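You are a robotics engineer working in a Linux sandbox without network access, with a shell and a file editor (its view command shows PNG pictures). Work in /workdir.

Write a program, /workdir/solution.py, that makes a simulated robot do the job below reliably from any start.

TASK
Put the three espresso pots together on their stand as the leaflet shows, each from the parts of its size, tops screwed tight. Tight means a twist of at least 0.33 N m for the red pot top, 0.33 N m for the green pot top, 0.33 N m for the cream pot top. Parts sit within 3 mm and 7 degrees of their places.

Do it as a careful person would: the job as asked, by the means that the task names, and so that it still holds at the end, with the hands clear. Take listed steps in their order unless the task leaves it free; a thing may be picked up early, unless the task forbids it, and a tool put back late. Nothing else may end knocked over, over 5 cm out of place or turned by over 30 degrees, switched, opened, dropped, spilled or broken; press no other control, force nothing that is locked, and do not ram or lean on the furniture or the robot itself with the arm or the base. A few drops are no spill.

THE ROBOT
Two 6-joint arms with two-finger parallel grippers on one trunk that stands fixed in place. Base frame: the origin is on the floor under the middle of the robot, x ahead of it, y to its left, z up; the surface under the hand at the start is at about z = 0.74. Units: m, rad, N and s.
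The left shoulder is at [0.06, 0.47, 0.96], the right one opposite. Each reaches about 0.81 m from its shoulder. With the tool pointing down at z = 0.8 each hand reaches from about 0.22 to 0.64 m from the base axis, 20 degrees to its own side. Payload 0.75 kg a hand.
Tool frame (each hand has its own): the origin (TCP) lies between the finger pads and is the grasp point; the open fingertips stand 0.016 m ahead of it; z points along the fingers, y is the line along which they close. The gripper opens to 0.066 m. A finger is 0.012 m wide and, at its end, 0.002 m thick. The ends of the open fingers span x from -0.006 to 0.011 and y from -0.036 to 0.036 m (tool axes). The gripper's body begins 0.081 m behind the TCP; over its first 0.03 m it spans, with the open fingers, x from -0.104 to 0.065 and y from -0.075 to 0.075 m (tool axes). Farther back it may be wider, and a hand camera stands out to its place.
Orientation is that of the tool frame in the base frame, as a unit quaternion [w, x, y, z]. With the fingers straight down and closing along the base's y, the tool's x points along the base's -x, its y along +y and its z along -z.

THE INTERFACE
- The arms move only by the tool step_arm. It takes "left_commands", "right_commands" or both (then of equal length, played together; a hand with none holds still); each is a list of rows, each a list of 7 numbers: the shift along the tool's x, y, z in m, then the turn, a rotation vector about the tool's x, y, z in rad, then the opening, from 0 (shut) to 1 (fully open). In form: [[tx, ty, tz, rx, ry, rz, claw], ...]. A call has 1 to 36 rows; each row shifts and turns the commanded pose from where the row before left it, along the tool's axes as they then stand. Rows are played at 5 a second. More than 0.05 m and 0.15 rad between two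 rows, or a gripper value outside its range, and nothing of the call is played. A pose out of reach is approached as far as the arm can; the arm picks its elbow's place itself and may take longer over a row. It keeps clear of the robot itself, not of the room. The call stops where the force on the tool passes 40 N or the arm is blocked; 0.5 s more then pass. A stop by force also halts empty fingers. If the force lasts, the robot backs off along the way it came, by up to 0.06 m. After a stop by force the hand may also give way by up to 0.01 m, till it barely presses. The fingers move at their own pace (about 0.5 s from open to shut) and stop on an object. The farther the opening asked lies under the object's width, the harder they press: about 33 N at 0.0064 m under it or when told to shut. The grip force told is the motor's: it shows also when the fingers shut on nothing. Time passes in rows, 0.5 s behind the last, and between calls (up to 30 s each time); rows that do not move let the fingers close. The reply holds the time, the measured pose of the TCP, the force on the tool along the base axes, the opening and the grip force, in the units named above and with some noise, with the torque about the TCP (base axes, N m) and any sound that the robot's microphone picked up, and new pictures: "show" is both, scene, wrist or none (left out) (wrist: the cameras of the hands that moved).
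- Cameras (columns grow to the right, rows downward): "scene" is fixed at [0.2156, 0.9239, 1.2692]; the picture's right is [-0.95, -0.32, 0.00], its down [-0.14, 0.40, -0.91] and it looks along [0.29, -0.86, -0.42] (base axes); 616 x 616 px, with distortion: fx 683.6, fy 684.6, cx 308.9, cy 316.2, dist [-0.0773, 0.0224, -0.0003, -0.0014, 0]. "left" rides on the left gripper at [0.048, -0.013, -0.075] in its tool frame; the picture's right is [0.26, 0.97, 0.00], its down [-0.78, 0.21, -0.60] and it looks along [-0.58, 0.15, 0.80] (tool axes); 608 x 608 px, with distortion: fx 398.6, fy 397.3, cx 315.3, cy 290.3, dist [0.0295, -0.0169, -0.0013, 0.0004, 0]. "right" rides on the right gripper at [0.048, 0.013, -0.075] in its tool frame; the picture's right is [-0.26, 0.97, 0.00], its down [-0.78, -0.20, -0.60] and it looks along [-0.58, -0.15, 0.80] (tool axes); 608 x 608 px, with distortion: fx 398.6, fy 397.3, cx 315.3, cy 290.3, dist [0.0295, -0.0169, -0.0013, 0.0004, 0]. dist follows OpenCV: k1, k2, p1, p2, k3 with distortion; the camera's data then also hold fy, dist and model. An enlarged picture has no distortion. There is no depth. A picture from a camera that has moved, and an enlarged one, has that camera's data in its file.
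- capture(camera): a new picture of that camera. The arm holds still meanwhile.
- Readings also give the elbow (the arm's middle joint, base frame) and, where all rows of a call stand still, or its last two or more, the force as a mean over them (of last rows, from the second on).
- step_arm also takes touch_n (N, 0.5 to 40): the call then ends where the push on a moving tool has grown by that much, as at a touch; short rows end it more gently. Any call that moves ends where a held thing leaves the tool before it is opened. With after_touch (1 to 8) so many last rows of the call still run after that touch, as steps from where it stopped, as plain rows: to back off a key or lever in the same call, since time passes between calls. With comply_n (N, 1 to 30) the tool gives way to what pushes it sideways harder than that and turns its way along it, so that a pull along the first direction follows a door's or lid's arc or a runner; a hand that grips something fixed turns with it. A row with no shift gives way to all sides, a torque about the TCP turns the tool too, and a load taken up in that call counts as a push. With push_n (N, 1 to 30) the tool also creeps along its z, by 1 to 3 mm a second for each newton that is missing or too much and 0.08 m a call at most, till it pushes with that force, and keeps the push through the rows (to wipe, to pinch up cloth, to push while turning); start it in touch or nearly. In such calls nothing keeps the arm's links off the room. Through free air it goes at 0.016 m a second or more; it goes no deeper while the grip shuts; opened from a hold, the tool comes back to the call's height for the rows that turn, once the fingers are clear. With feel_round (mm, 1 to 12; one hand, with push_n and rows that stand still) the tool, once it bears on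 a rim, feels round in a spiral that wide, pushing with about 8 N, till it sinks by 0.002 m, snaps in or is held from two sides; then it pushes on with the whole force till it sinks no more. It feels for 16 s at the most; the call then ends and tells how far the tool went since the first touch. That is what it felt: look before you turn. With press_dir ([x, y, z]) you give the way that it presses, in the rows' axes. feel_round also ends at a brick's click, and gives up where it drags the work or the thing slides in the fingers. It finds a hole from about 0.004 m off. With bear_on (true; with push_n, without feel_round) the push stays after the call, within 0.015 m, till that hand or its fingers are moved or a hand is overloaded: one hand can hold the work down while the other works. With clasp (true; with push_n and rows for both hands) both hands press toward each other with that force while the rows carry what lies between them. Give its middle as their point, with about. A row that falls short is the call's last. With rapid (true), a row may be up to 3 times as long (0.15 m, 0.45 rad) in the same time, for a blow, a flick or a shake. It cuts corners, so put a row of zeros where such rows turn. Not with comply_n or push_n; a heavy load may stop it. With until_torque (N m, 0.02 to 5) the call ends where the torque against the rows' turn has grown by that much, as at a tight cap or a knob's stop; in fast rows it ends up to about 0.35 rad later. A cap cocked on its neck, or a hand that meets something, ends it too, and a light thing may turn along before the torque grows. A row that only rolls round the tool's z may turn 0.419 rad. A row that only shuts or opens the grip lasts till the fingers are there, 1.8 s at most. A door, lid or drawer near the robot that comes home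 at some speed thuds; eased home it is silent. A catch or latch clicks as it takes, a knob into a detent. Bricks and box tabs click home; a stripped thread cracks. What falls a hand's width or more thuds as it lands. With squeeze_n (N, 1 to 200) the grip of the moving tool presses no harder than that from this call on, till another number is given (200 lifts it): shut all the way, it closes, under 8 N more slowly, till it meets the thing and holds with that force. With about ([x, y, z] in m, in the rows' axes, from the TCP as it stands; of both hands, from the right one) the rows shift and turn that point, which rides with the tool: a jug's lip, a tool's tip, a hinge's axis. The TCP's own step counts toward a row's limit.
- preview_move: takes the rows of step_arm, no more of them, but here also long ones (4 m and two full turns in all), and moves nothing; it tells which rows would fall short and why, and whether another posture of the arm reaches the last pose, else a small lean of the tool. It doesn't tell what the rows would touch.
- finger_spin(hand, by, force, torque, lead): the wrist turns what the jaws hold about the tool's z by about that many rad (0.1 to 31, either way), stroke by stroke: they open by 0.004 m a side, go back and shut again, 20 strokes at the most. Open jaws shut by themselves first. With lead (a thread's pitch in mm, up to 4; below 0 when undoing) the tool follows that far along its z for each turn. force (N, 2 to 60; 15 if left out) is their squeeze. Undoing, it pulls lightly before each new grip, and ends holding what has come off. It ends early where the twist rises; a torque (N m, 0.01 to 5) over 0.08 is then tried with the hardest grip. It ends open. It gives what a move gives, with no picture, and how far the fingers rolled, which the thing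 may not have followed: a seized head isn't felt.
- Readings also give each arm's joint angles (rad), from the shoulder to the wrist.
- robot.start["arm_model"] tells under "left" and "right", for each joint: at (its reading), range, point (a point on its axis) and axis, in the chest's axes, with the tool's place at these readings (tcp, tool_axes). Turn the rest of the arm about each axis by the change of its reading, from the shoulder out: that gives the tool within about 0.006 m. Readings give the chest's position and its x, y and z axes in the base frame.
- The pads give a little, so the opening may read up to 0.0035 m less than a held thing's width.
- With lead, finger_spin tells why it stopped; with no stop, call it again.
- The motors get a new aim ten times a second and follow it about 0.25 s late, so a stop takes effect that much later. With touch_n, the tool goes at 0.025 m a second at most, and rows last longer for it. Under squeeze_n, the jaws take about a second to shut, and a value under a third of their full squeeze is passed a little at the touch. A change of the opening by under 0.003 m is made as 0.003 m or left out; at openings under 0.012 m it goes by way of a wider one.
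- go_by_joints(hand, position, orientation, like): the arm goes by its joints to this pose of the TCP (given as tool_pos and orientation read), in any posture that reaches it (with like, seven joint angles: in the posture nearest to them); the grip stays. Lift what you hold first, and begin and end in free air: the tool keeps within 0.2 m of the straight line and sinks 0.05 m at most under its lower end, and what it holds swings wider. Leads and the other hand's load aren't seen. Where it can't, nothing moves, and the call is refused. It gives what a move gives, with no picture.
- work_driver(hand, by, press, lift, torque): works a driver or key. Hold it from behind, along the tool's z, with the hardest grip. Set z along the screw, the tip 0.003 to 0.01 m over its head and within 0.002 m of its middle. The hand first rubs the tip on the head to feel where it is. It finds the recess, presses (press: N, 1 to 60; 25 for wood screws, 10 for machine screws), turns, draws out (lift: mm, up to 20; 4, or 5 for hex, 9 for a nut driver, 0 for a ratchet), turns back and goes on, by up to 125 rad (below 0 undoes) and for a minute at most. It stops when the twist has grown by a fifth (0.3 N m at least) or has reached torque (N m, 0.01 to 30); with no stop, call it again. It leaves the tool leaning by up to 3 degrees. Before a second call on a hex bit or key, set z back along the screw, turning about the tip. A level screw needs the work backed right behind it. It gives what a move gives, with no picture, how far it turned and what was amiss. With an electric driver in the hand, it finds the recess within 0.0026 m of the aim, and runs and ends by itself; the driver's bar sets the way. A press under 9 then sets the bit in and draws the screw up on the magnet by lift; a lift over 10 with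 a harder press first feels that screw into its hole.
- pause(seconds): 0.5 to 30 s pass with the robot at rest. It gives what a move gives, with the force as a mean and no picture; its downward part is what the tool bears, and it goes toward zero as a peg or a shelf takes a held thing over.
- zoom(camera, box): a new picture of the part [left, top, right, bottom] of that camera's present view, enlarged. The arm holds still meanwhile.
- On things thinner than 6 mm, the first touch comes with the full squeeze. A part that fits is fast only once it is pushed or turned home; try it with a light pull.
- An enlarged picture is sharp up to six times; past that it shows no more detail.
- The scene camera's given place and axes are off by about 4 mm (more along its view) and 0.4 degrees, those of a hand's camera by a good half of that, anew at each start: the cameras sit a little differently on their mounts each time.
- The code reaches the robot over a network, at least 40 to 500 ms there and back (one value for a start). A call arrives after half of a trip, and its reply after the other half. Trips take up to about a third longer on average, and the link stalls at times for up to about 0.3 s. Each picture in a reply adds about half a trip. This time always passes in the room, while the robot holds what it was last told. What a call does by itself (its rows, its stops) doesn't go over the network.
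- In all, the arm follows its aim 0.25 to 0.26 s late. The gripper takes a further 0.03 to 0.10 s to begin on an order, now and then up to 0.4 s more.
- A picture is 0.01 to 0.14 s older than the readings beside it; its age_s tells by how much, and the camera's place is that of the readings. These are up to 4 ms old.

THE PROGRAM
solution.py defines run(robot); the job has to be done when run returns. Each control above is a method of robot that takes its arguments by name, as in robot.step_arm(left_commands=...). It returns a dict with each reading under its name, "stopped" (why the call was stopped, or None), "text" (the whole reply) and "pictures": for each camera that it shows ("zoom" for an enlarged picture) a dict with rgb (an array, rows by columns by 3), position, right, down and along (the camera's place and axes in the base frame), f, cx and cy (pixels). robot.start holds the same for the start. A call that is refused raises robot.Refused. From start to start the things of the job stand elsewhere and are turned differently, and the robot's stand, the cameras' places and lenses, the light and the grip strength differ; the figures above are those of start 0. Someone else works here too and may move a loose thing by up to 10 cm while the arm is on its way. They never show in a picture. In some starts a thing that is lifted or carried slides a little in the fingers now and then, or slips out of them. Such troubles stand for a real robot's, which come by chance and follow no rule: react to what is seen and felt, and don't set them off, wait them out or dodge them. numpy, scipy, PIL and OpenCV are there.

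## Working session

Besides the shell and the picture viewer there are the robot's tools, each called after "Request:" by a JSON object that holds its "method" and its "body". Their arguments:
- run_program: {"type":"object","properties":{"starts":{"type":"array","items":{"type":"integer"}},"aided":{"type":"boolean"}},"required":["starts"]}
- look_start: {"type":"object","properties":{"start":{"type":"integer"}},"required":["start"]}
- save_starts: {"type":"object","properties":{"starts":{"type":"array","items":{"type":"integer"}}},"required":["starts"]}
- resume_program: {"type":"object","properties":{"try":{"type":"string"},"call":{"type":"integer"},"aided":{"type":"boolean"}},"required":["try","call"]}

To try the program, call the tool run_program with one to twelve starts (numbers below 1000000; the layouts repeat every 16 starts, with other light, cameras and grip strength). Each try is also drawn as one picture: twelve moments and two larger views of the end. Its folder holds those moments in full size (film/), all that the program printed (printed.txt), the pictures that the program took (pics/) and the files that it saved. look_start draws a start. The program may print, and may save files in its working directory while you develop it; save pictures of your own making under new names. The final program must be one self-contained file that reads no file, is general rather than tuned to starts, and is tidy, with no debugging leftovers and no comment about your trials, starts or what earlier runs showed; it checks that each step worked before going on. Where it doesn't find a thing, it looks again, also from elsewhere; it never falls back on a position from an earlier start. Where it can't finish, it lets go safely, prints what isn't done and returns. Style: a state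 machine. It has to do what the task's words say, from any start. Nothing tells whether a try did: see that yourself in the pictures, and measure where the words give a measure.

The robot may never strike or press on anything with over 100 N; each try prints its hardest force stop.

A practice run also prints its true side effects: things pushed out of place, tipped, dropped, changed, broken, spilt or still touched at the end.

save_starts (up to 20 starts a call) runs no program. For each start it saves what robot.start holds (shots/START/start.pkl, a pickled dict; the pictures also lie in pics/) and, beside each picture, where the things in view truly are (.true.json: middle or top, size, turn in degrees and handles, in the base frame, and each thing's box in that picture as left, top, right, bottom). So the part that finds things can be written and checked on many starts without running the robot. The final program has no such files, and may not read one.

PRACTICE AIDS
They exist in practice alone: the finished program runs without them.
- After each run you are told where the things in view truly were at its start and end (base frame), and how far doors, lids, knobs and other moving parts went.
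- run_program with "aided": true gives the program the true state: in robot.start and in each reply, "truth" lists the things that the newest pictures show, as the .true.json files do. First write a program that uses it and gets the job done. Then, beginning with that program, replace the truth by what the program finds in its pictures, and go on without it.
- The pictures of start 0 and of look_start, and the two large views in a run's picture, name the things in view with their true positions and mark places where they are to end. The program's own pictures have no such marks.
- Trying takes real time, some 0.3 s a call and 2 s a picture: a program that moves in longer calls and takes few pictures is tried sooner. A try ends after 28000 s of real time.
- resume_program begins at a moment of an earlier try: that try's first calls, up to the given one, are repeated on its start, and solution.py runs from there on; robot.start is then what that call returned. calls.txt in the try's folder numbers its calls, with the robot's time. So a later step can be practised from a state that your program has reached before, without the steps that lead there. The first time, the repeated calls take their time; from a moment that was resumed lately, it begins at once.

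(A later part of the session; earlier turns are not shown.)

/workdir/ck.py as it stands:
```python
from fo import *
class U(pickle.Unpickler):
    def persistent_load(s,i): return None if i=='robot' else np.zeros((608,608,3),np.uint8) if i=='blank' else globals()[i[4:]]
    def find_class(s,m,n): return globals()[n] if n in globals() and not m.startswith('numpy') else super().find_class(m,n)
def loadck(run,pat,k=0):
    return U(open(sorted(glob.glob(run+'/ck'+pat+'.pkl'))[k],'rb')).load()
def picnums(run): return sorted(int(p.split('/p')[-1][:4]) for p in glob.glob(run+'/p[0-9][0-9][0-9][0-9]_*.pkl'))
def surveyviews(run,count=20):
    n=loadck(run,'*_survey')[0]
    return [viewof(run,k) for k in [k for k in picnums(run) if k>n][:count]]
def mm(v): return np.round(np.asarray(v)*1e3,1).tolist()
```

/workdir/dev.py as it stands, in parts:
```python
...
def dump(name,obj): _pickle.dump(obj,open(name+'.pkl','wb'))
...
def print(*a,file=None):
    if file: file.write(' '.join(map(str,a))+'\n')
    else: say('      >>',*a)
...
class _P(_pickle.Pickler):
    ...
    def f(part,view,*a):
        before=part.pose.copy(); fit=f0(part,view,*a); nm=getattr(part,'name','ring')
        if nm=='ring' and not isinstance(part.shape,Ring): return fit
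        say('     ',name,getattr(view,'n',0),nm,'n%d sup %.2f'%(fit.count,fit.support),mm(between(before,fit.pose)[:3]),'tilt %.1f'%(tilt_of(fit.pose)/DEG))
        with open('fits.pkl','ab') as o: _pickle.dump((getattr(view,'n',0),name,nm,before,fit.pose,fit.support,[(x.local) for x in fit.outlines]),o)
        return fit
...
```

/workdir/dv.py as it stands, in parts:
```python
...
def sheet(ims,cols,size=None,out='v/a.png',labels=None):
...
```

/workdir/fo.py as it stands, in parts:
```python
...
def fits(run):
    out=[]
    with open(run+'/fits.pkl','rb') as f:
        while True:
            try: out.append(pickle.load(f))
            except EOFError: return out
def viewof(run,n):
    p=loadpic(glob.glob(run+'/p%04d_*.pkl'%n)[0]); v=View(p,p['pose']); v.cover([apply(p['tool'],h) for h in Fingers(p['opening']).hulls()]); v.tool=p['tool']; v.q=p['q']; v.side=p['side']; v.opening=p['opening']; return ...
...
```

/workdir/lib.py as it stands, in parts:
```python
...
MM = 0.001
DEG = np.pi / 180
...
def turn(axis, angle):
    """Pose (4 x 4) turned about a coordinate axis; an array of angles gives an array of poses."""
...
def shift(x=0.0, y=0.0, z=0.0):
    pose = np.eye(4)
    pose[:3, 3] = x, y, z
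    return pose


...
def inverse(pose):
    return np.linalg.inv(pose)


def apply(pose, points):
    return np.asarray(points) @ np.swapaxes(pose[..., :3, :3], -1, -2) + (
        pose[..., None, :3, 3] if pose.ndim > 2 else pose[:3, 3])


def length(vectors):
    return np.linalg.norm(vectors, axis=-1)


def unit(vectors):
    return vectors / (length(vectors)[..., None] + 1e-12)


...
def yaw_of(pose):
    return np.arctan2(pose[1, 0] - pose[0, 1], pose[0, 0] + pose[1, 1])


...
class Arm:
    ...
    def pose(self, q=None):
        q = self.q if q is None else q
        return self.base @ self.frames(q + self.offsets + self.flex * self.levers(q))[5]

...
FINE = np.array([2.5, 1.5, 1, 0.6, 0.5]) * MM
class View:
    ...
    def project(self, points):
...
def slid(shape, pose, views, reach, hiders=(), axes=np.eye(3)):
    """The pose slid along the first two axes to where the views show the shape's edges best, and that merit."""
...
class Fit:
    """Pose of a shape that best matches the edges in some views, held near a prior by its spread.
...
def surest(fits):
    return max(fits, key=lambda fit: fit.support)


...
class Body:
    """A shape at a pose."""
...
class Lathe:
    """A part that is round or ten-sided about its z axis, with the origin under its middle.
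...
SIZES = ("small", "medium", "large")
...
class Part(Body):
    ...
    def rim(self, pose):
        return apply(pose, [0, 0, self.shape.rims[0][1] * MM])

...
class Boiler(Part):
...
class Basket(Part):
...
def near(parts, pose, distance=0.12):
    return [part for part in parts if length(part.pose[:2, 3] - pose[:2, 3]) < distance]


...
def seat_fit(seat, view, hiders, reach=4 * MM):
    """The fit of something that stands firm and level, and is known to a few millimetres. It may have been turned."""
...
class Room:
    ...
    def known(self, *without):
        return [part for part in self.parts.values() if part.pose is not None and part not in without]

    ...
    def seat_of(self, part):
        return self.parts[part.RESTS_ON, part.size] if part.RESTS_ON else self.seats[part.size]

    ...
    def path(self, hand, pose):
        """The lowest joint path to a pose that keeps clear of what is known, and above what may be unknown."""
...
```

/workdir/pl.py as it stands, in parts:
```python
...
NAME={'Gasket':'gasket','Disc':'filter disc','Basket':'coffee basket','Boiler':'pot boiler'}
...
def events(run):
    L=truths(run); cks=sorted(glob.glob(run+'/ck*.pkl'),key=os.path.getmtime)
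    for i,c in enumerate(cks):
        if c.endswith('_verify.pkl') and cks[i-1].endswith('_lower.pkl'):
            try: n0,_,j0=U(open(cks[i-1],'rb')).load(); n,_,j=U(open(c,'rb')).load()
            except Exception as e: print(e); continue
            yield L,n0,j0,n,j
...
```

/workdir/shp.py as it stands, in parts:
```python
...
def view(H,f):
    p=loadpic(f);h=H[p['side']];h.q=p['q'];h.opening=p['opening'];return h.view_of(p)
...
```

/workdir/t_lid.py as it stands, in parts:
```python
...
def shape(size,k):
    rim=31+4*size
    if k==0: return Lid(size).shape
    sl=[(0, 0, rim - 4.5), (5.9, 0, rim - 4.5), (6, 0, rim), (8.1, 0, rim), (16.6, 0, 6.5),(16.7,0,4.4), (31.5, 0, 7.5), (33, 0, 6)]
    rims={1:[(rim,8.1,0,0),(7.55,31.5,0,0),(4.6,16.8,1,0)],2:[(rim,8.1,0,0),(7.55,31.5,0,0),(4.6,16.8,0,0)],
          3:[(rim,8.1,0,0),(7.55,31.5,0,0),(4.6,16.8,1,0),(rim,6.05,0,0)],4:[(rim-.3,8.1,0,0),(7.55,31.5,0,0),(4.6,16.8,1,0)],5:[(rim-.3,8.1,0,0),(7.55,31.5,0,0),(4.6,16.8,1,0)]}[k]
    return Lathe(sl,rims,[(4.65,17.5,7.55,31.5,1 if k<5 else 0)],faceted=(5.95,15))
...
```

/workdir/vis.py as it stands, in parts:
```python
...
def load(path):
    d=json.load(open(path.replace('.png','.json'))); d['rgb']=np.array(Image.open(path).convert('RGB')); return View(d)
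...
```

View /workdir/v/a.png

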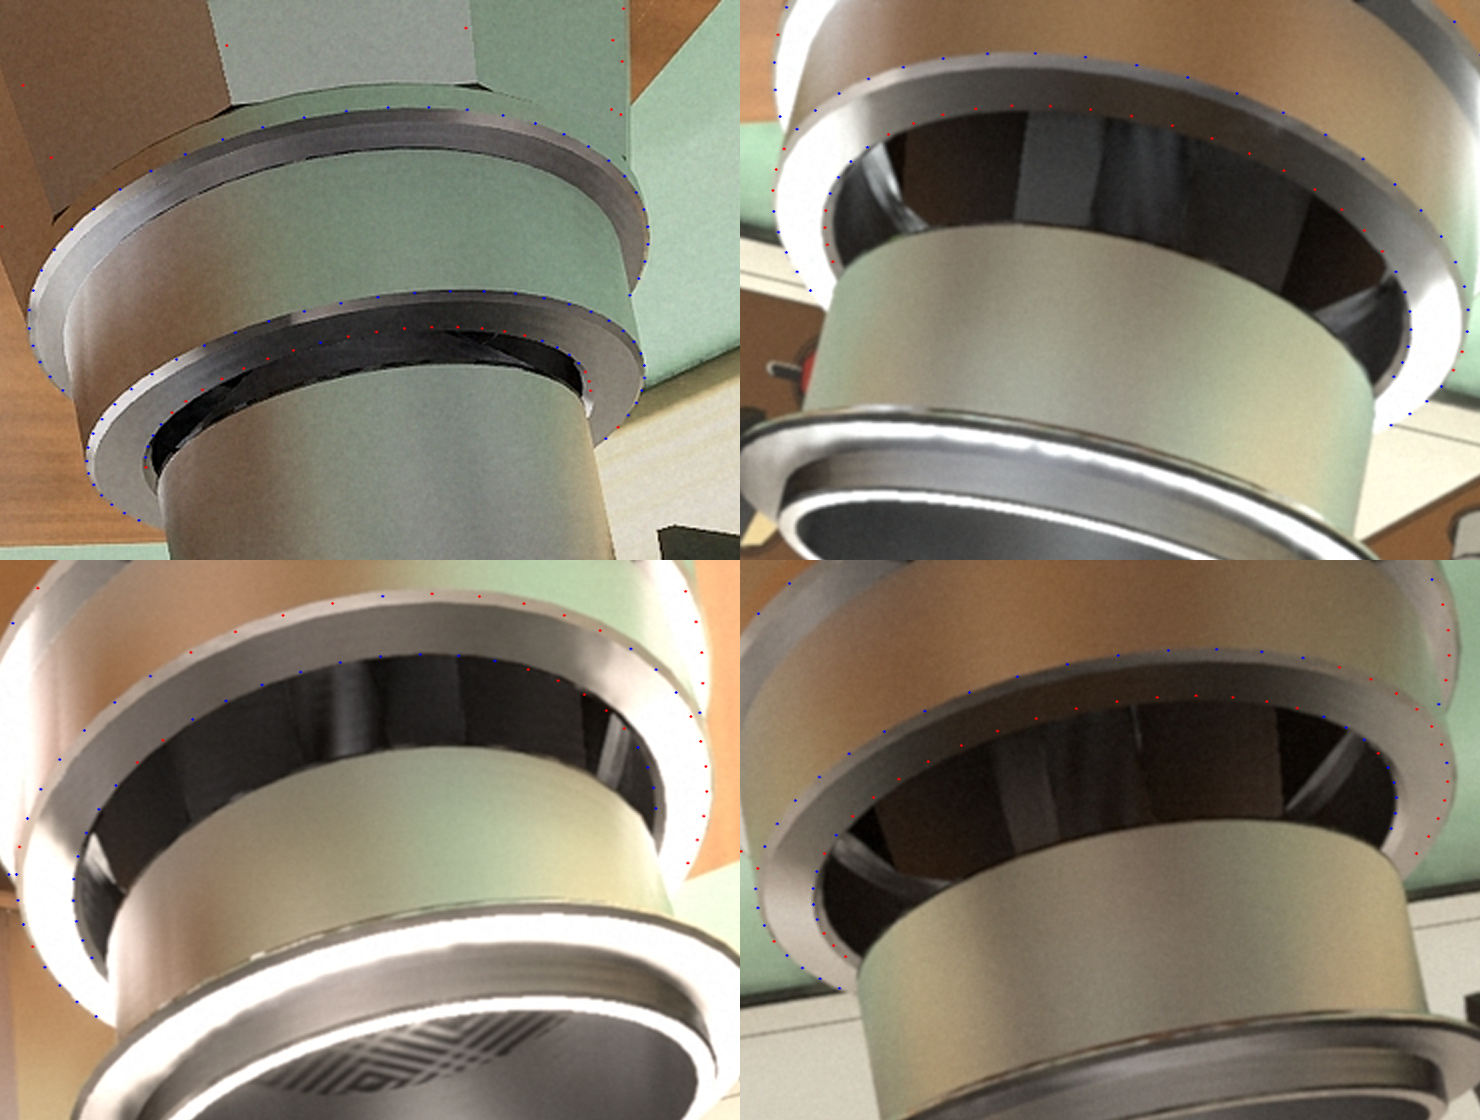

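```bash
cd /workdir; cat > b7.py <<'E'
from pl import *
D=[]
for run in sorted(sum((glob.glob('runs/%s*'%a) for a in ('048','049','050')),[])):
    F=fits(run) if os.path.exists(run+'/fits.pkl') else []
    for L,n0,j0,n,j in events(run):
        p=j0.part; k=type(p).__name__
        if k!='Basket': continue
        nm='%s %s'%(SIZES[p.size],NAME[k]); sn='%s %s'%(SIZES[p.size],NAME['Boiler'])
        seat=j0.room.seat_of(p)
        try: sf=[f for f in F if f[1]=='seat_fit' and f[0]<=n0][-1]; hf=[f for f in F if f[1]=='held_fit' and f[0]<=n][-2:]
        except IndexError: continue
        for m,h,kind in((sf[0],hf[0],'far'),(hf[1][0],hf[1],'near')):
            if nm not in L[m][0] or sn not in L[m][0] or abs(m-h[0])>1: continue
            v=viewof(run,m); p.pose=h[4]
            H=[(type(o).__name__,o.size,o.pose.copy()) for o in near(j0.room.known(seat),seat.pose,0.2)]
            D.append(dict(run=run,m=m,kind=kind,size=p.size,seat=seat.pose.copy(),held=h[4],hsup=h[5],H=H,tb=L[m][0][sn][0],tk=L[m][0][nm][0],tilt=L[m][0][nm][1],hn=h[0]))
pickle.dump(D,open('b7.pkl','wb')); print(len(D))
E
python3 b7.py; cat > b8.py <<'E'
from pl import *
D=pickle.load(open('b7.pkl','rb'))
def hiders(d): return [Body(globals()[k](s).shape,p) for k,s,p in d['H']]
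dr=np.arange(-5.5,4,.1); dz=np.arange(-16,1.5,.1)
heat=np.zeros((3,len(dz),len(dr))); cnt=np.zeros(3); out=[]
for d in D:
    if d['kind']!='far': continue
    v=viewof(d['run'],d['m']); s=d['size']; neck=22.65+4*s; top=50+8*s; full=Boiler(s).shape
    sh=Lathe(full.slices/MM,[(neck-4.4,top,1,0)])
    H=hiders(d); f=Fit(sh,d['seat'],[.002,.002,.003,.003,.003,.01],[v],FINE[2:],H)
    if f.support<.6 or f.count<45: continue
    ray=unit(apply(f.pose,[0,0,top*MM])-v.eye); dist=length(apply(f.pose,[0,0,top*MM])-v.eye)
    out.append((s,np.arcsin(-ray[2])/DEG,dist*1e3,(f.pose[2,3]+top*MM/2-d['tb'][2])*1e3,(d['held'][2,3]+Basket(s).shape.height/2-d['tk'][2])*1e3))
    g=cv2.GaussianBlur(np.log(v.rgb.astype(np.float32)+10),(0,0),.8); G=np.sqrt((cv2.Sobel(g,-1,1,0)**2+cv2.Sobel(g,-1,0,1)**2).sum(2))
    eye=apply(inverse(f.pose),v.eye); b=np.arctan2(eye[1],eye[0]); ang=b+np.linspace(-1.5,1.5,31)
    R,Zz,A=np.meshgrid((neck+dr)*MM,(top+dz)*MM,ang)
    P=apply(f.pose,np.stack([R*np.cos(A),R*np.sin(A),Zz],-1).reshape(-1,3)); u=v.project(P).reshape(len(dz),-1,2)
    val=cv2.remap(G,u[...,0].astype(np.float32),u[...,1].astype(np.float32),cv2.INTER_LINEAR).reshape(len(dz),len(dr),-1)
    heat[s]+=np.tanh(val/1.0).mean(2); cnt[s]+=1
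out=np.array(out)
for s in range(3):
    o=out[out[:,0]==s]; print(s,len(o),'el,dist,seat z,held z',np.median(o[:,1:],0),'diff',np.median(o[:,3]-o[:,4]))
ims=[]
for s in range(3):
    h=heat[s]/cnt[s]; im=cv2.applyColorMap((h/h.max()*255).astype(np.uint8)[::-1],cv2.COLORMAP_TURBO)[...,::-1]
    im=cv2.resize(im,None,fx=5,fy=5,interpolation=cv2.INTER_NEAREST).copy()
    for r in range(-5,4): x=int((r-dr[0])*50+2); cv2.line(im,(x,0),(x,im.shape[0]),(255,255,255),1); cv2.putText(im,str(r),(x+2,30),0,.4,(255,255,255))
    for z in range(-15,2): y=int((dz[-1]-z)*50+2); cv2.line(im,(0,y),(im.shape[1],y),(255,255,255),1); cv2.putText(im,str(z),(2,y-2),0,.4,(255,255,255))
    ims.append(im)
sheet(ims,3)
E
time python3 b8.py
```

```text
151
0 16 el,dist,seat z,held z [ 43.784 171.521  -1.066   0.772] diff -1.9659236223147913
1 16 el,dist,seat z,held z [ 46.719 179.759  -0.446   0.934] diff -1.5085716927311088
2 18 el,dist,seat z,held z [ 43.095 180.593  -0.319   1.212] diff -1.8257994684397483
real	0m25.357s
user	0m14.306s
sys	0m0.420s
```

View /workdir/v/a.png

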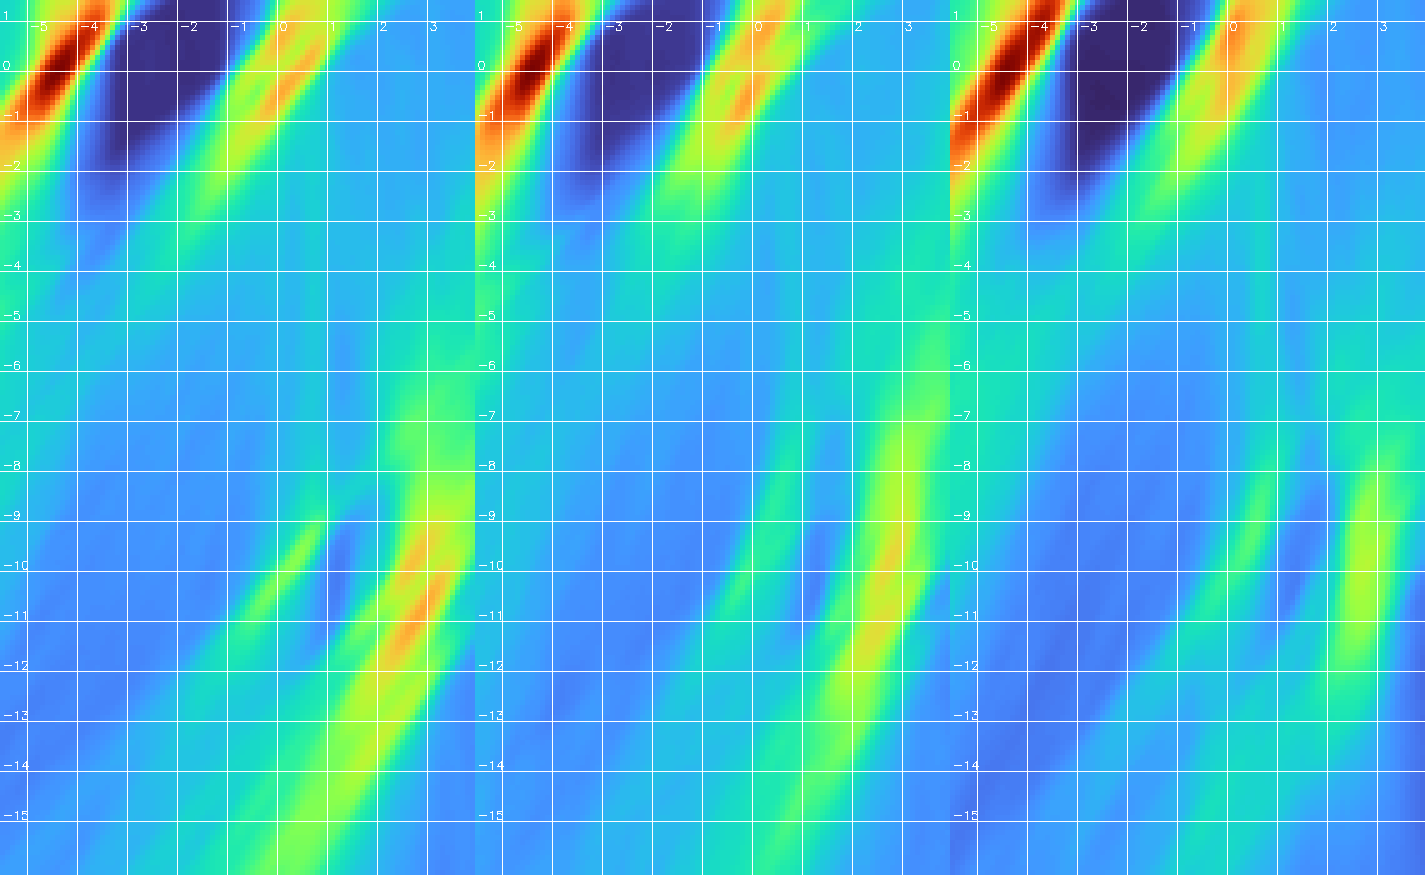

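```bash
cd /workdir; cat > b9.py <<'E'
from pl import *
D=pickle.load(open('b7.pkl','rb'))
dr=np.arange(-3,6.5,.1); dz=np.arange(-22.5,1.5,.1)
heat=np.zeros((3,len(dz),len(dr))); cnt=np.zeros(3); out=[]
for d in D:
    if d['hsup']<.6: continue
    v=viewof(d['run'],d['hn']); s=d['size']; cup=17.3+4*s; top=46+8*s
    pose=d['held']
    eye=apply(inverse(pose),v.eye); el=np.arcsin(unit(eye-[0,0,top*MM])[2])/DEG
    if el<8: continue
    g=cv2.GaussianBlur(np.log(v.rgb.astype(np.float32)+10),(0,0),.8); G=np.sqrt((cv2.Sobel(g,-1,1,0)**2+cv2.Sobel(g,-1,0,1)**2).sum(2))
    b=np.arctan2(eye[1],eye[0]); ang=b+np.linspace(-1.35,1.35,31)
    R,Zz,A=np.meshgrid((cup+dr)*MM,(top+dz)*MM,ang)
    P=apply(pose,np.stack([R*np.cos(A),R*np.sin(A),Zz],-1).reshape(-1,3)); u=v.project(P).reshape(len(dz),-1,2)
    val=cv2.remap(G,u[...,0].astype(np.float32),u[...,1].astype(np.float32),cv2.INTER_LINEAR).reshape(len(dz),len(dr),-1)
    heat[s]+=np.tanh(val/1.0).mean(2); cnt[s]+=1
print(cnt)
ims=[]
for s in range(3):
    h=heat[s]/cnt[s]; im=cv2.applyColorMap((h/h.max()*255).astype(np.uint8)[::-1],cv2.COLORMAP_TURBO)[...,::-1]
    im=cv2.resize(im,None,fx=5,fy=5,interpolation=cv2.INTER_NEAREST).copy()
    for r in range(-2,7): x=int((r-dr[0])*50+2); cv2.line(im,(x,0),(x,im.shape[0]),(255,255,255),1); cv2.putText(im,str(r),(x+2,30),0,.4,(255,255,255))
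    for z in range(-22,2): y=int((dz[-1]-z)*50+2); cv2.line(im,(0,y),(im.shape[1],y),(255,255,255),1); cv2.putText(im,str(z),(2,y-2),0,.4,(255,255,255))
    ims.append(im)
sheet(ims,3)
E
time python3 b9.py
```

```text
[26. 38. 39.]
real	0m33.611s
user	0m29.870s
sys	0m0.795s
```

View /workdir/v/a.png

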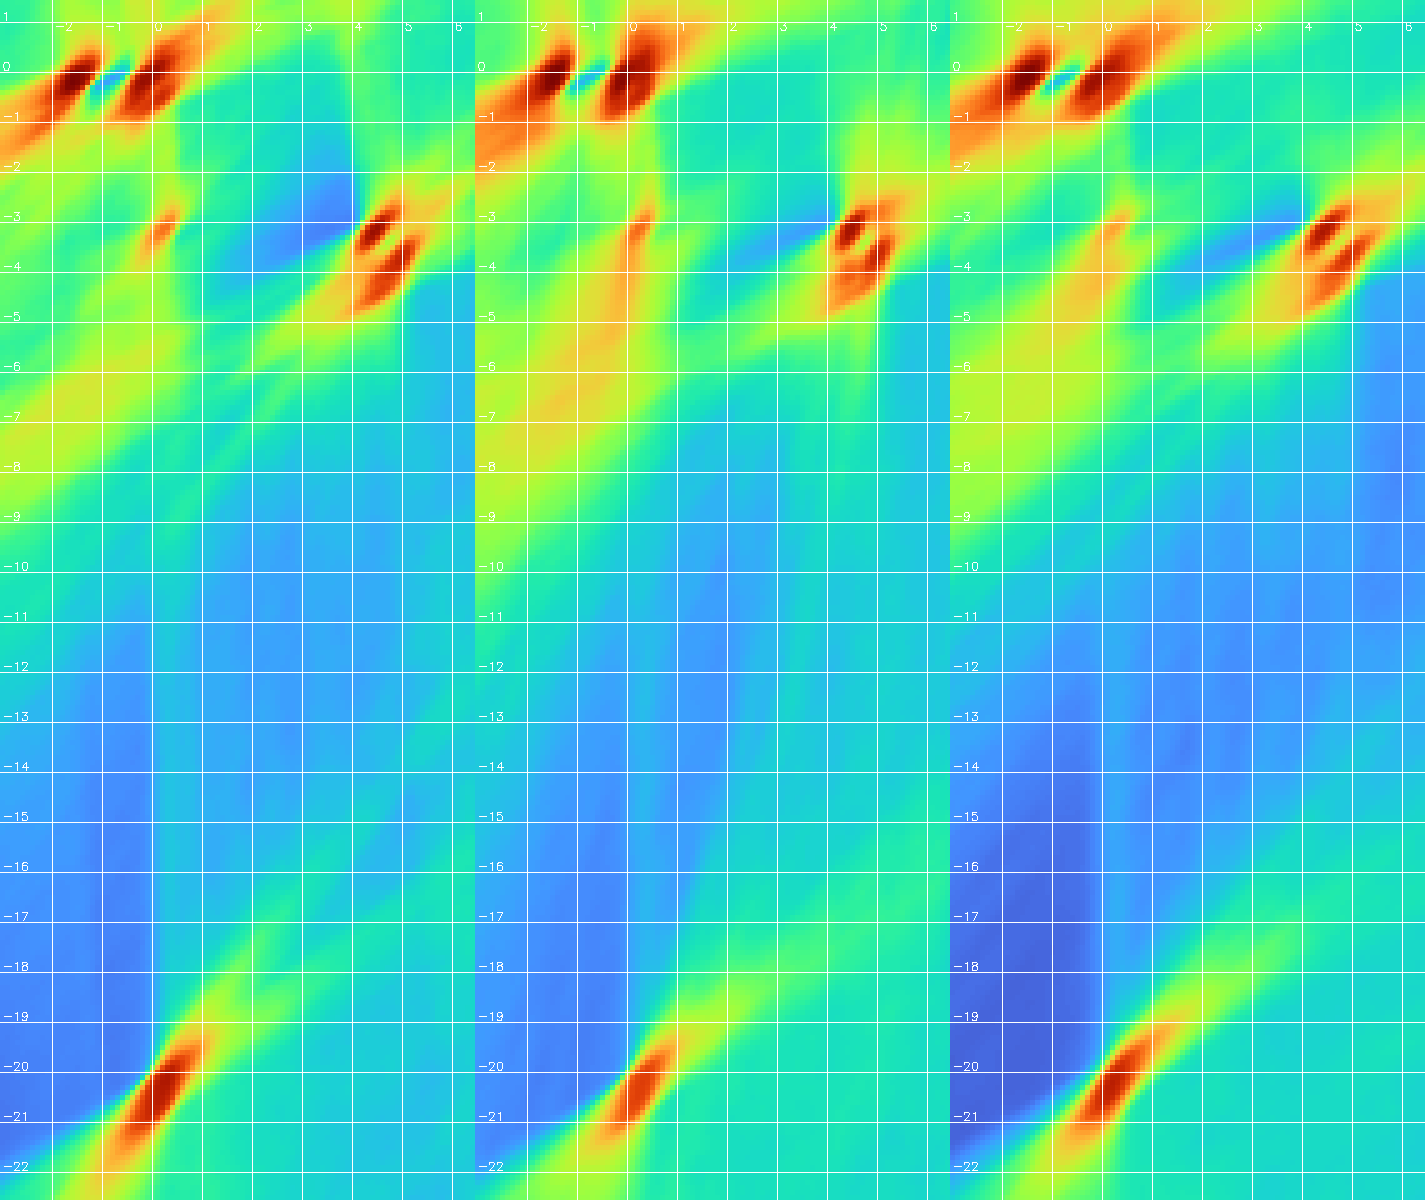

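```bash
cd /workdir; cat > c1.py <<'E'
from pl import *
D=[]
for run in sorted(sum((glob.glob('runs/%s*'%a) for a in ('048','049','050')),[])):
    F=fits(run) if os.path.exists(run+'/fits.pkl') else []
    for L,n0,j0,n,j in events(run):
        p=j0.part; k=type(p).__name__
        if k not in('Basket','Gasket','Disc'): continue
        nm='%s %s'%(SIZES[p.size],NAME[k]); sn='%s %s'%(SIZES[p.size],NAME[p.RESTS_ON.__name__])
        seat=j0.room.seat_of(p)
        try: sf=[f for f in F if f[1]=='seat_fit' and f[0]<=n0][-1]; hf=[f for f in F if f[1]=='held_fit' and f[0]<=n][-2:]
        except IndexError: continue
        if sf[0]!=hf[0][0]+1 or any(x not in L[sf[0]][0] for x in(nm,sn)): continue
        H=[(type(o).__name__,o.size,o.pose.copy()) for o in near(j0.room.known(seat,p),seat.pose,0.2)]
        D.append(dict(run=run,kind=k,size=p.size,n=(hf[0][0],sf[0],hf[1][0]),seat=sf[3],seat1=sf[4],held=(hf[0][4],hf[1][4]),H=H,
          ts=[L[m][0][sn][0] for m in(sf[0],hf[1][0])],tk=[L[h[0]][0][nm][0] for h in hf],tilt=[L[h[0]][0][nm][1] for h in hf],stilt=L[sf[0]][0][sn][1],axes=j0.hand.pose()[:3,:3]))
pickle.dump(D,open('c1.pkl','wb')); print(len(D))
E
python3 c1.py
cat > c2.py <<'E'
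from pl import *
from multiprocessing import Pool
D=pickle.load(open('c1.pkl','rb'))
def hiders(d): return [Body(globals()[k](s).shape,p) for k,s,p in d['H']]
def one(d):
    p=globals()[d['kind']](d['size']); seat=p.RESTS_ON(d['size']); V=[viewof(d['run'],n) for n in d['n']]
    ray=unit(seat.rim(d['seat1'])-V[1].eye); ax=unit(ray*[1,1,0]); R=np.c_[ax,np.cross([0,0,1],ax),[0,0,1]]
    def err(b,pose,t): return (apply(pose,[0,0,b.shape.height/2])-t)@R*1e3
    hs=[Fit(p.held_shape,h,p.PLAY,[v],FINE[2:],axes=d['axes']) for h,v in zip(d['held'],V[::2])]
    he=[err(p,h.pose,t) for h,t in zip(hs,d['tk'])]
    seat.pose=shift(*d['seat'][:2,3],d['ts'][0][2]-seat.shape.height/2)@turn(Z,yaw_of(d['seat1']))
    far=seat_fit(seat,V[1],hiders(d)+[Body(p.shape,hs[0].pose)])
    seat.pose=far.pose
    nr=NEAR(seat,V[2],hiders(d)+[Body(p.shape,hs[1].pose)])
    return dict(d,el=np.arcsin(-ray[2])/DEG,far=err(seat,far.pose,d['ts'][0])-he[1],near=err(seat,nr.pose,d['ts'][1])-he[1],he=he,fs=far.support,ns=nr.support,nn=nr.count,hs=hs[1].support)
def NEAR(seat,view,H):
    ray=unit(seat.rim(seat.pose)-view.eye)
    return surest(Fit(seat.shape,seat.pose,[.002,.002,.0015,.003,.003,.02],[view],FINE[2:],H,start=shift(*ray*x*MM)@seat.pose) for x in(-3,-1.5,0,1.5,3))
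def mad(a): a=np.array(a); return 1.48*np.median(np.abs(a-np.median(a,0)),0)
if __name__=='__main__':
    np.set_printoptions(precision=2)
    DD=[d for d in D if d['kind'] in sys.argv[1:] and max(d['tilt'])<4 and d['stilt']<2]
    with Pool(2) as P: R=P.map(one,DD)
    pickle.dump(R,open('c2.pkl','wb'))
    for k in sys.argv[1:]:
        for s in (0,1,2,None):
            B=[r for r in R if r['kind']==k and s in(None,r['size'])]; N=[r for r in B if r['nn']>30]
            f=np.array([r['far'] for r in B]); n=np.array([r['near'] for r in N]) if N else np.zeros((1,3))
            print(k,s,len(B),'far',np.median(f,0),f.std(0),'sup %.2f'%np.mean([r['fs'] for r in B]),'| near',len(N),np.median(n,0),n.std(0),'sup %.2f'%np.mean([r['ns'] for r in N] or [0]),'held z %.2f sup %.2f'%(np.mean([r['he'][1][2] for r in B]),np.mean([r['hs'] for r in B])))
E
time python3 c2.py Basket Gasket Disc
```

```text
198
Basket 0 20 far [-0.04 -0.51 -0.58] [0.98 0.75 0.57] sup 0.43 | near 19 [-1.23 -0.63  0.42] [0.93 0.64 0.61] sup 0.54 held z 0.64 sup 0.62
Basket 1 24 far [-0.05 -0.22 -0.62] [0.75 0.74 0.62] sup 0.46 | near 24 [-0.63 -0.43 -0.04] [1.01 0.5  0.89] sup 0.52 held z 0.88 sup 0.62
Basket 2 24 far [ 0.3  -0.16 -1.13] [0.96 0.59 0.67] sup 0.44 | near 24 [-0.95 -0.42 -0.02] [0.92 0.59 0.7 ] sup 0.54 held z 1.22 sup 0.63
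Basket None 68 far [ 0.   -0.28 -0.77] [0.91 0.7  0.67] sup 0.45 | near 67 [-0.87 -0.5   0.22] [0.98 0.58 0.8 ] sup 0.53 held z 0.93 sup 0.62
Gasket 0 17 far [ 1.19  0.   -0.91] [1.85 0.6  0.73] sup 0.72 | near 16 [ 1.11 -0.13 -0.47] [1.95 0.66 0.75] sup 0.70 held z 0.76 sup 0.71
Gasket 1 20 far [ 0.87  0.19 -0.78] [1.75 0.69 0.67] sup 0.75 | near 15 [ 0.81 -0.03 -0.15] [1.9  0.88 0.74] sup 0.68 held z 0.61 sup 0.68
Gasket 2 19 far [ 1.14  0.04 -0.67] [0.48 0.54 0.57] sup 0.72 | near 19 [0.69 0.2  0.  ] [0.76 0.68 0.58] sup 0.69 held z 0.89 sup 0.65
Gasket None 56 far [ 1.06  0.07 -0.76] [1.5  0.64 0.67] sup 0.73 | near 50 [ 0.82 -0.1  -0.27] [1.59 0.76 0.72] sup 0.69 held z 0.75 sup 0.68
Disc 0 20 far [ 1.24 -0.35 -0.74] [0.65 0.65 0.49] sup 0.72 | near 4 [ 1.26 -0.2  -0.26] [0.44 0.3  0.31] sup 0.58 held z 0.50 sup 0.79
Disc 1 20 far [ 0.69  0.02 -0.75] [0.59 0.58 0.42] sup 0.74 | near 5 [ 0.4   0.14 -0.37] [0.35 0.37 0.24] sup 0.57 held z 0.44 sup 0.78
Disc 2 17 far [ 1.29 -0.02 -0.72] [0.96 0.66 0.47] sup 0.68 | near 6 [ 0.81  0.07 -0.23] [0.98 0.47 0.36] sup 0.57 held z 1.00 sup 0.76
Disc None 57 far [ 1.12 -0.15 -0.74] [0.81 0.64 0.46] sup 0.72 | near 15 [ 0.8   0.05 -0.33] [0.76 0.44 0.31] sup 0.58 held z 0.63 sup 0.78
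real	1m5.959s
user	1m1.011s
sys	0m1.529s
```

```bash
cd /workdir; cat > c3.py <<'E'
import c2,lib,sys
from c2 import *
def boiler(var):
    def form(self, wider, taller):
        neck, base, top = 22.5 + wider, 32 + wider, 50 + taller
        self.width, self.depth, self.bite = 2 * neck * MM, 2.5 * MM, 5.5 * MM
        rims=[(neck - 4.5, top, 1, 0)]+{'a':[(neck, top-.6, 0, 0)],'b':[(neck, top-.6, 0, 0),(neck-.6, top, 0, 0)],'c':[(neck-.25, top-.25, 0, 0)],'d':[]}[var]+[(neck + 2.5, top - 10.5, 0, 0), (base, 2.5, 0, 0)]
        return Lathe([(0, 0, base), (2.5, 0, base), (top - 14.1, neck - 4.5, neck + 1.6), (top - 14, neck - 4.5, neck + 2.5),
                      (top - 10.5, neck - 4.5, neck + 2.5), (top - 10, neck - 4.5, neck+1.9), (top - 9.9, neck - 4.5, neck), (top-.6, neck - 4.5, neck), (top, neck - 4.5, neck-.65)],
                     rims, faceted=(-1, top - 14.05), ribs=[(base + 0.05, 2.5, neck + 1.65, top - 14.1)])
    lib.Boiler.form=form
def basket(k,fl):
    def form(self, wider, taller):
        flange, cup, top = 21.9 + wider+k, 17.3 + wider+k, 46 + taller
        floor, neck = top - fl, top - 32
        self.width, self.depth, self.bite = 2 * flange * MM, 4 * MM, 7 * MM
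        self.level, self.nose = (4 - top) * MM, floor * MM
        return Lathe([(0, 0, 4.5), (neck, 0, 4.5), (floor, 0, cup+.1), (floor + 0.1, cup - 1.2, cup+.1), (top - 4.1, cup - 1.2, cup),
                      (top - 4.0, cup - 1.2, flange), (top - 3.1, cup - 1.2, flange), (top - 3.0, cup - 1.2, cup),
                      (top, cup - 1.2, cup)],
                     [(cup - 1.45, top, 1, 0), (flange - 0.2, top - 3.1, 0, 0), (cup + .1, floor, 0, 0), (4.5, 0, 0, 0)],
                     [(4.5, 0, 4.5, neck, 0), (4.5, neck, cup+.1, floor, 0), (cup+.1, floor, cup+.1, top - 5, 0)])
    lib.Basket.form=form
def seatfit(sz):
    def seat_fit(seat, view, hiders, reach=4 * MM):
        ray=unit(seat.rim(seat.pose)-view.eye)
        f=Fit(seat.shape, seat.pose, [0.005, 0.005, 0.0005, 0.002, 0.002, 0.05], [view], FINE[1:], hiders, slid(seat.shape, seat.pose, [view], reach, hiders)[0])
        if sz: f=surest(Fit(seat.shape, seat.pose, [0.005, 0.005, sz, 0.002, 0.002, 0.05], [view], FINE[2:], hiders, shift(*ray*x*MM)@f.pose) for x in(-3,0,3))
        return f
    c2.seat_fit=seat_fit
def report(kinds,label):
    DD=[d for d in D if d['kind'] in kinds and max(d['tilt'])<4 and d['stilt']<2]
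    with Pool(2) as P: R=P.map(c2.one,DD)
    np.set_printoptions(precision=2); print('==',label)
    for k in kinds:
        B=[r for r in R if r['kind']==k]; N=[r for r in B if r['nn']>30]
        f=np.array([r['far'] for r in B]); n=np.array([r['near'] for r in N]) if N else np.zeros((1,3))
        bys=lambda key,S:np.array([np.median([r[key][0] for r in S if r['size']==s] or [0]) for s in range(3)])
        print(k,len(B),'far',np.median(f,0),f.std(0),bys('far',B),'sup %.2f'%np.mean([r['fs'] for r in B]),'| near',len(N),np.median(n,0),n.std(0),bys('near',N),'sup %.2f'%np.mean([r['ns'] for r in N] or [0]),'held z %.2f sup %.2f'%(np.mean([r['he'][1][2] for r in B]),np.mean([r['hs'] for r in B])),flush=True)
    return R
if __name__=='__main__':
    basket(0,20.3)
    for var in 'abcd':
        boiler(var)
        for sz in (0,.0015): seatfit(sz); report(['Basket'],(var,sz))
E
time python3 c3.py
```

```text
== ('a', 0)
Basket 68 far [-0.19 -0.24 -0.81] [0.83 0.7  0.7 ] [-0.26 -0.11 -0.21] sup 0.45 | near 67 [-1.19 -0.69  0.54] [1.17 0.62 0.82] [-1.83 -1.13 -1.21] sup 0.45 held z 0.93 sup 0.71
== ('a', 0.0015)
Basket 68 far [-0.35 -0.24 -0.58] [0.75 0.67 0.97] [-0.33 -0.22 -0.56] sup 0.48 | near 67 [-1.22 -0.69  0.61] [0.97 0.65 0.78] [-1.82 -1.19 -1.23] sup 0.45 held z 0.93 sup 0.71
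== ('b', 0)
Basket 68 far [-0.22 -0.36 -0.74] [0.9  0.79 0.65] [-0.25 -0.17 -0.3 ] sup 0.37 | near 67 [-1.48 -0.73  0.88] [1.16 0.68 0.92] [-1.93 -1.34 -1.47] sup 0.47 held z 0.93 sup 0.71
== ('b', 0.0015)
Basket 68 far [-0.73 -0.27  0.33] [1.44 0.67 1.56] [-0.7  -0.63 -1.02] sup 0.46 | near 67 [-1.95 -0.72  1.14] [0.97 0.68 1.11] [-2.26 -1.55 -1.91] sup 0.47 held z 0.93 sup 0.71
== ('c', 0)
Basket 68 far [-0.39 -0.33 -0.71] [0.89 0.7  0.59] [-0.66 -0.28 -0.27] sup 0.40 | near 67 [-1.39 -0.69  0.3 ] [0.89 0.66 0.69] [-1.32 -1.18 -1.56] sup 0.45 held z 0.93 sup 0.71
== ('c', 0.0015)
Basket 68 far [-0.89 -0.33 -0.27] [0.9  0.67 0.91] [-0.89 -0.95 -0.86] sup 0.44 | near 67 [-1.65 -0.69  0.53] [0.93 0.68 0.73] [-1.78 -1.55 -1.73] sup 0.47 held z 0.93 sup 0.71
== ('d', 0)
Basket 68 far [-0.4  -0.23 -0.82] [0.89 0.67 0.56] [-0.58 -0.41 -0.35] sup 0.51 | near 66 [-1.26 -0.67  0.29] [0.89 0.69 0.64] [-1.8  -1.13 -1.35] sup 0.48 held z 0.93 sup 0.71
== ('d', 0.0015)
Basket 68 far [-0.61 -0.25 -0.47] [0.73 0.67 0.78] [-0.72 -0.6  -0.56] sup 0.54 | near 66 [-1.39 -0.68  0.38] [0.87 0.73 0.64] [-1.73 -1.19 -1.4 ] sup 0.48 held z 0.93 sup 0.71
real	1m48.001s
user	1m59.013s
sys	0m3.199s
```

```bash
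cd /workdir; cat > c4.py <<'E'
from c3 import *
for k,fl in((-.15,20.1),(-.25,20.0)):
    basket(k,fl)
    for var in 'ad':
        boiler(var); seatfit(.0015); report(['Basket'],(k,var))
    report(['Gasket','Disc'],k)
E
time python3 c4.py
```

```text
== (-0.15, 'a')
Basket 68 far [ 0.26 -0.05 -0.78] [0.82 0.62 0.89] [0.43 0.29 0.16] sup 0.48 | near 67 [-0.63 -0.45  0.35] [0.91 0.54 0.67] [-1.14 -0.53 -0.66] sup 0.45 held z 1.19 sup 0.71
== (-0.15, 'd')
Basket 68 far [ 0.02 -0.07 -0.73] [0.77 0.62 0.74] [ 0.03 -0.05  0.  ] sup 0.54 | near 66 [-0.81 -0.46  0.12] [0.78 0.62 0.6 ] [-1.12 -0.65 -0.88] sup 0.48 held z 1.19 sup 0.71
== -0.15
Gasket 56 far [0.28 0.06 0.07] [1.54 0.64 0.66] [0.32 0.19 0.27] sup 0.79 | near 51 [0.22 0.08 0.27] [1.58 0.58 0.54] [0.25 0.24 0.21] sup 0.74 held z 0.75 sup 0.68
Disc 57 far [ 0.09 -0.16  0.16] [0.68 0.62 0.5 ] [ 0.02 -0.29  0.37] sup 0.73 | near 19 [-0.57 -0.05  0.39] [0.87 0.5  0.46] [-0.37 -0.76 -0.12] sup 0.57 held z 0.63 sup 0.78
== (-0.25, 'a')
Basket 68 far [ 0.61  0.05 -1.03] [0.88 0.61 0.87] [0.95 0.64 0.56] sup 0.48 | near 67 [-0.28 -0.37  0.17] [0.87 0.5  0.59] [-0.75 -0.26 -0.29] sup 0.45 held z 1.36 sup 0.70
== (-0.25, 'd')
Basket 68 far [ 0.35  0.03 -0.92] [0.8  0.62 0.73] [0.34 0.33 0.37] sup 0.54 | near 66 [-0.53 -0.34 -0.07] [0.76 0.58 0.6 ] [-0.7  -0.4  -0.65] sup 0.48 held z 1.36 sup 0.70
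== -0.25
Gasket 56 far [-0.13  0.06  0.53] [1.56 0.64 0.63] [-0.04 -0.23 -0.19] sup 0.79 | near 51 [-0.05  0.02  0.6 ] [1.62 0.58 0.56] [-0.01 -0.1  -0.04] sup 0.74 held z 0.75 sup 0.68
Disc 57 far [-0.4  -0.16  0.68] [0.84 0.62 0.54] [-0.62 -0.79  0.01] sup 0.73 | near 19 [-0.95 -0.19  0.63] [0.92 0.65 0.47] [-1.19 -1.02 -0.34] sup 0.56 held z 0.63 sup 0.78
real	2m12.488s
user	2m4.218s
sys	0m3.238s
```

```bash
cd /workdir; cat > c4.py <<'E'
from c3 import *
basket(-.15,20.1)
O=[]
for var,sz in(('a',0),('a',.001),('a',.002),('d',.002)):
    boiler(var); seatfit(sz); O.append(report(['Basket'],(var,sz)))
np.set_printoptions(precision=1)
for rs in sorted(zip(*O),key=lambda rs:-max(abs(r['far'][0]) for r in rs))[:16]:
    print(rs[0]['run'][5:],rs[0]['n'],rs[0]['size'],'el %.0f'%rs[0]['el'],'heldz %.1f'%rs[0]['he'][1][2],*[(r['far'],round(r['fs'],2).item()) for r in rs],'near',rs[2]['near'],rs[3]['near'])
E
time python3 c4.py | sed 's/array//g'
```

```text
== ('a', 0)
Basket 68 far [ 0.39 -0.05 -1.03] [0.88 0.65 0.65] [0.35 0.38 0.49] sup 0.45 | near 67 [-0.6  -0.45  0.24] [1.12 0.51 0.75] [-1.15 -0.48 -0.67] sup 0.45 held z 1.19 sup 0.71
== ('a', 0.001)
Basket 68 far [ 0.36 -0.05 -0.97] [0.8  0.62 0.77] [0.42 0.34 0.29] sup 0.48 | near 67 [-0.64 -0.45  0.25] [0.93 0.55 0.62] [-1.31 -0.49 -0.65] sup 0.45 held z 1.19 sup 0.71
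== ('a', 0.002)
Basket 68 far [ 0.25 -0.04 -0.81] [0.83 0.62 0.95] [0.44 0.26 0.13] sup 0.48 | near 67 [-0.62 -0.46  0.33] [0.89 0.54 0.67] [-1.11 -0.53 -0.66] sup 0.45 held z 1.19 sup 0.71
== ('d', 0.002)
Basket 68 far [ 0.01 -0.06 -0.72] [0.77 0.62 0.76] [ 0.01 -0.06 -0.  ] sup 0.54 | near 66 [-0.78 -0.45  0.11] [0.78 0.55 0.59] [-1.03 -0.65 -0.88] sup 0.48 held z 1.19 sup 0.71
050_start85 (259, 260, 262) 2 el 33 heldz 0.9 (([ 3.5, -0.9, -0.7]), 0.47) (([ 2.9, -0.8, -0.2]), 0.48) (([ 2.5, -0.7,  0.1]), 0.47) (([ 2.1, -0.7,  0.3]), 0.49) near [ 1.1 -0.6 -0.2] [ 0.6 -0.6 -0. ]
049_start73 (229, 230, 232) 1 el 40 heldz 1.3 (([ 2.6, -1.1, -1. ]), 0.34) (([ 1. , -0.7,  0.3]), 0.41) (([ 0.5, -0.6,  0.9]), 0.45) (([ 0.4, -0.4,  0.8]), 0.57) near [-0.7 -0.6  0.9] [-0.5 -0.5  0.3]
050_start88 (377, 378, 380) 2 el 39 heldz 2.1 (([ 2.1, -0.4, -1.9]), 0.47) (([ 1.9, -0.4, -1.8]), 0.48) (([ 1.8, -0.4, -1.7]), 0.48) (([ 1.7, -0.4, -1.6]), 0.5) near [ 0.1 -0.8 -1.2] [-1.  -0.7 -0.4]
050_start90 (166, 167, 169) 0 el 50 heldz 2.2 (([-1.2, -0.2, -0.9]), 0.49) (([-1.4, -0.2, -0.6]), 0.52) (([-1.5, -0.2, -0.5]), 0.53) (([-2. , -0.3, -1.5]), 0.52) near [-1.6 -0.2  0.2] [-1.   0.2 -0.9]
049_start72 (208, 209, 211) 0 el 12 heldz -0.4 (([-1.2, -0.1,  0.1]), 0.51) (([ 0.6, -0.3, -0.2]), 0.53) (([ 2. , -0.4, -0.5]), 0.55) (([ 1.4, -0.4, -0.4]), 0.61) near [ 2.3 -1.1 -0. ] [ 1.6 -1.1 -0. ]
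050_start82 (252, 253, 255) 1 el 48 heldz 1.1 (([ 1.9, -1.4, -0.8]), 0.35) (([ 1.6, -1.2, -0.2]), 0.39) (([ 1.2, -1.1,  0.2]), 0.41) (([ 0.9, -1. ,  0.5]), 0.49) near [-0.  -1.   0.7] [ 0.2 -0.6 -0.2]
049_start74 (233, 234, 236) 2 el 50 heldz 1.6 (([-1. , -0.8, -1.2]), 0.41) (([-1. , -0.5, -1.1]), 0.46) (([-1.6, -0.6, -0.5]), 0.46) (([-1.8, -0.5, -0.3]), 0.56) near [-1.6 -0.7  0.2] [-1.6 -0.7  0.2]
050_start87 (263, 264, 266) 2 el 38 heldz 1.3 (([ 1.7, -0.4, -1. ]), 0.46) (([ 0.6, -0.2, -0.2]), 0.56) (([ 0.4, -0.2, -0.1]), 0.57) (([ 0.2, -0.2, -0. ]), 0.69) near [-0.4 -0.1  0.8] [-1.5  0.3  0.4]
049_start74 (210, 211, 213) 1 el 66 heldz 1.9 (([-1.5, -1.4, -1.5]), 0.38) (([-1.6, -1.4, -1.1]), 0.41) (([-1.6, -1.4, -1. ]), 0.41) (([-0.6, -1.4, -2.7]), 0.49) near [-1.  -1.1  0.6] [-0.6 -1.  -2.1]
049_start79 (190, 191, 193) 0 el 46 heldz 0.6 (([ 1.6, -0.2, -0.2]), 0.44) (([ 1.4, -0.2, -0. ]), 0.46) (([ 1.4, -0.2,  0. ]), 0.46) (([ 0.8, -0.3,  0.6]), 0.49) near [ 0.7 -0.1  1. ] [-0.5 -0.5  1.1]
049_start72 (234, 235, 237) 1 el 16 heldz 0.5 (([ 0.2, -1. , -0.5]), 0.55) (([ 0.7, -1.1, -0.6]), 0.56) (([ 1.6, -1. , -0.9]), 0.57) (([ 1.4, -1.1, -0.8]), 0.6) near [-0.4 -0.9 -0.4] [ 1.1 -0.1 -0.4]
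050_start89 (300, 301, 303) 1 el 38 heldz 1.2 (([ 1.1,  0.2, -1.4]), 0.45) (([ 1.4,  0.2, -1.6]), 0.46) (([ 1.5,  0.2, -1.7]), 0.46) (([ 0.4,  0.2, -1. ]), 0.54) near [-0.1 -0.6 -0.4] [-0.9 -0.7  0.3]
050_start88 (315, 316, 318) 0 el 13 heldz 0.1 (([-1. ,  0.6, -0.2]), 0.51) (([-1.5,  0.3, -0.1]), 0.51) (([ 0.1,  0.4, -0.4]), 0.51) (([-0.1,  0.5, -0.4]), 0.56) near [-0.4 -0.8  0.2] [-0.2  0.3 -0.4]
049_start69 (297, 298, 300) 2 el 40 heldz 1.4 (([ 1.4,  0. , -0.7]), 0.48) (([ 0.9,  0. , -0.4]), 0.55) (([ 0.8,  0. , -0.3]), 0.56) (([ 0.8,  0. , -0.3]), 0.67) near [-0.8 -0.5  0.4] [-0.7 -0.5  0.3]
049_start71 (271, 272, 274) 1 el 32 heldz 2.7 (([ 1.3,  0.1, -2.8]), 0.54) (([ 1.3,  0.1, -2.8]), 0.55) (([ 1.3,  0.1, -2.8]), 0.55) (([ 1. ,  0. , -2.6]), 0.6) near [-0.1  0.  -1. ] [ 0.  -0.  -1.1]
048_start51 (182, 183, 185) 0 el 34 heldz 0.8 (([ 0.8,  1. , -0.5]), 0.41) (([ 1.3,  0.9, -0.8]), 0.46) (([ 1.3,  0.9, -0.8]), 0.47) (([ 0.,  1., -0.]), 0.52) near [-1.7  0.5  0.8] [-1.6  0.5  0.7]
real	0m52.536s
user	0m58.334s
sys	0m1.554s
```

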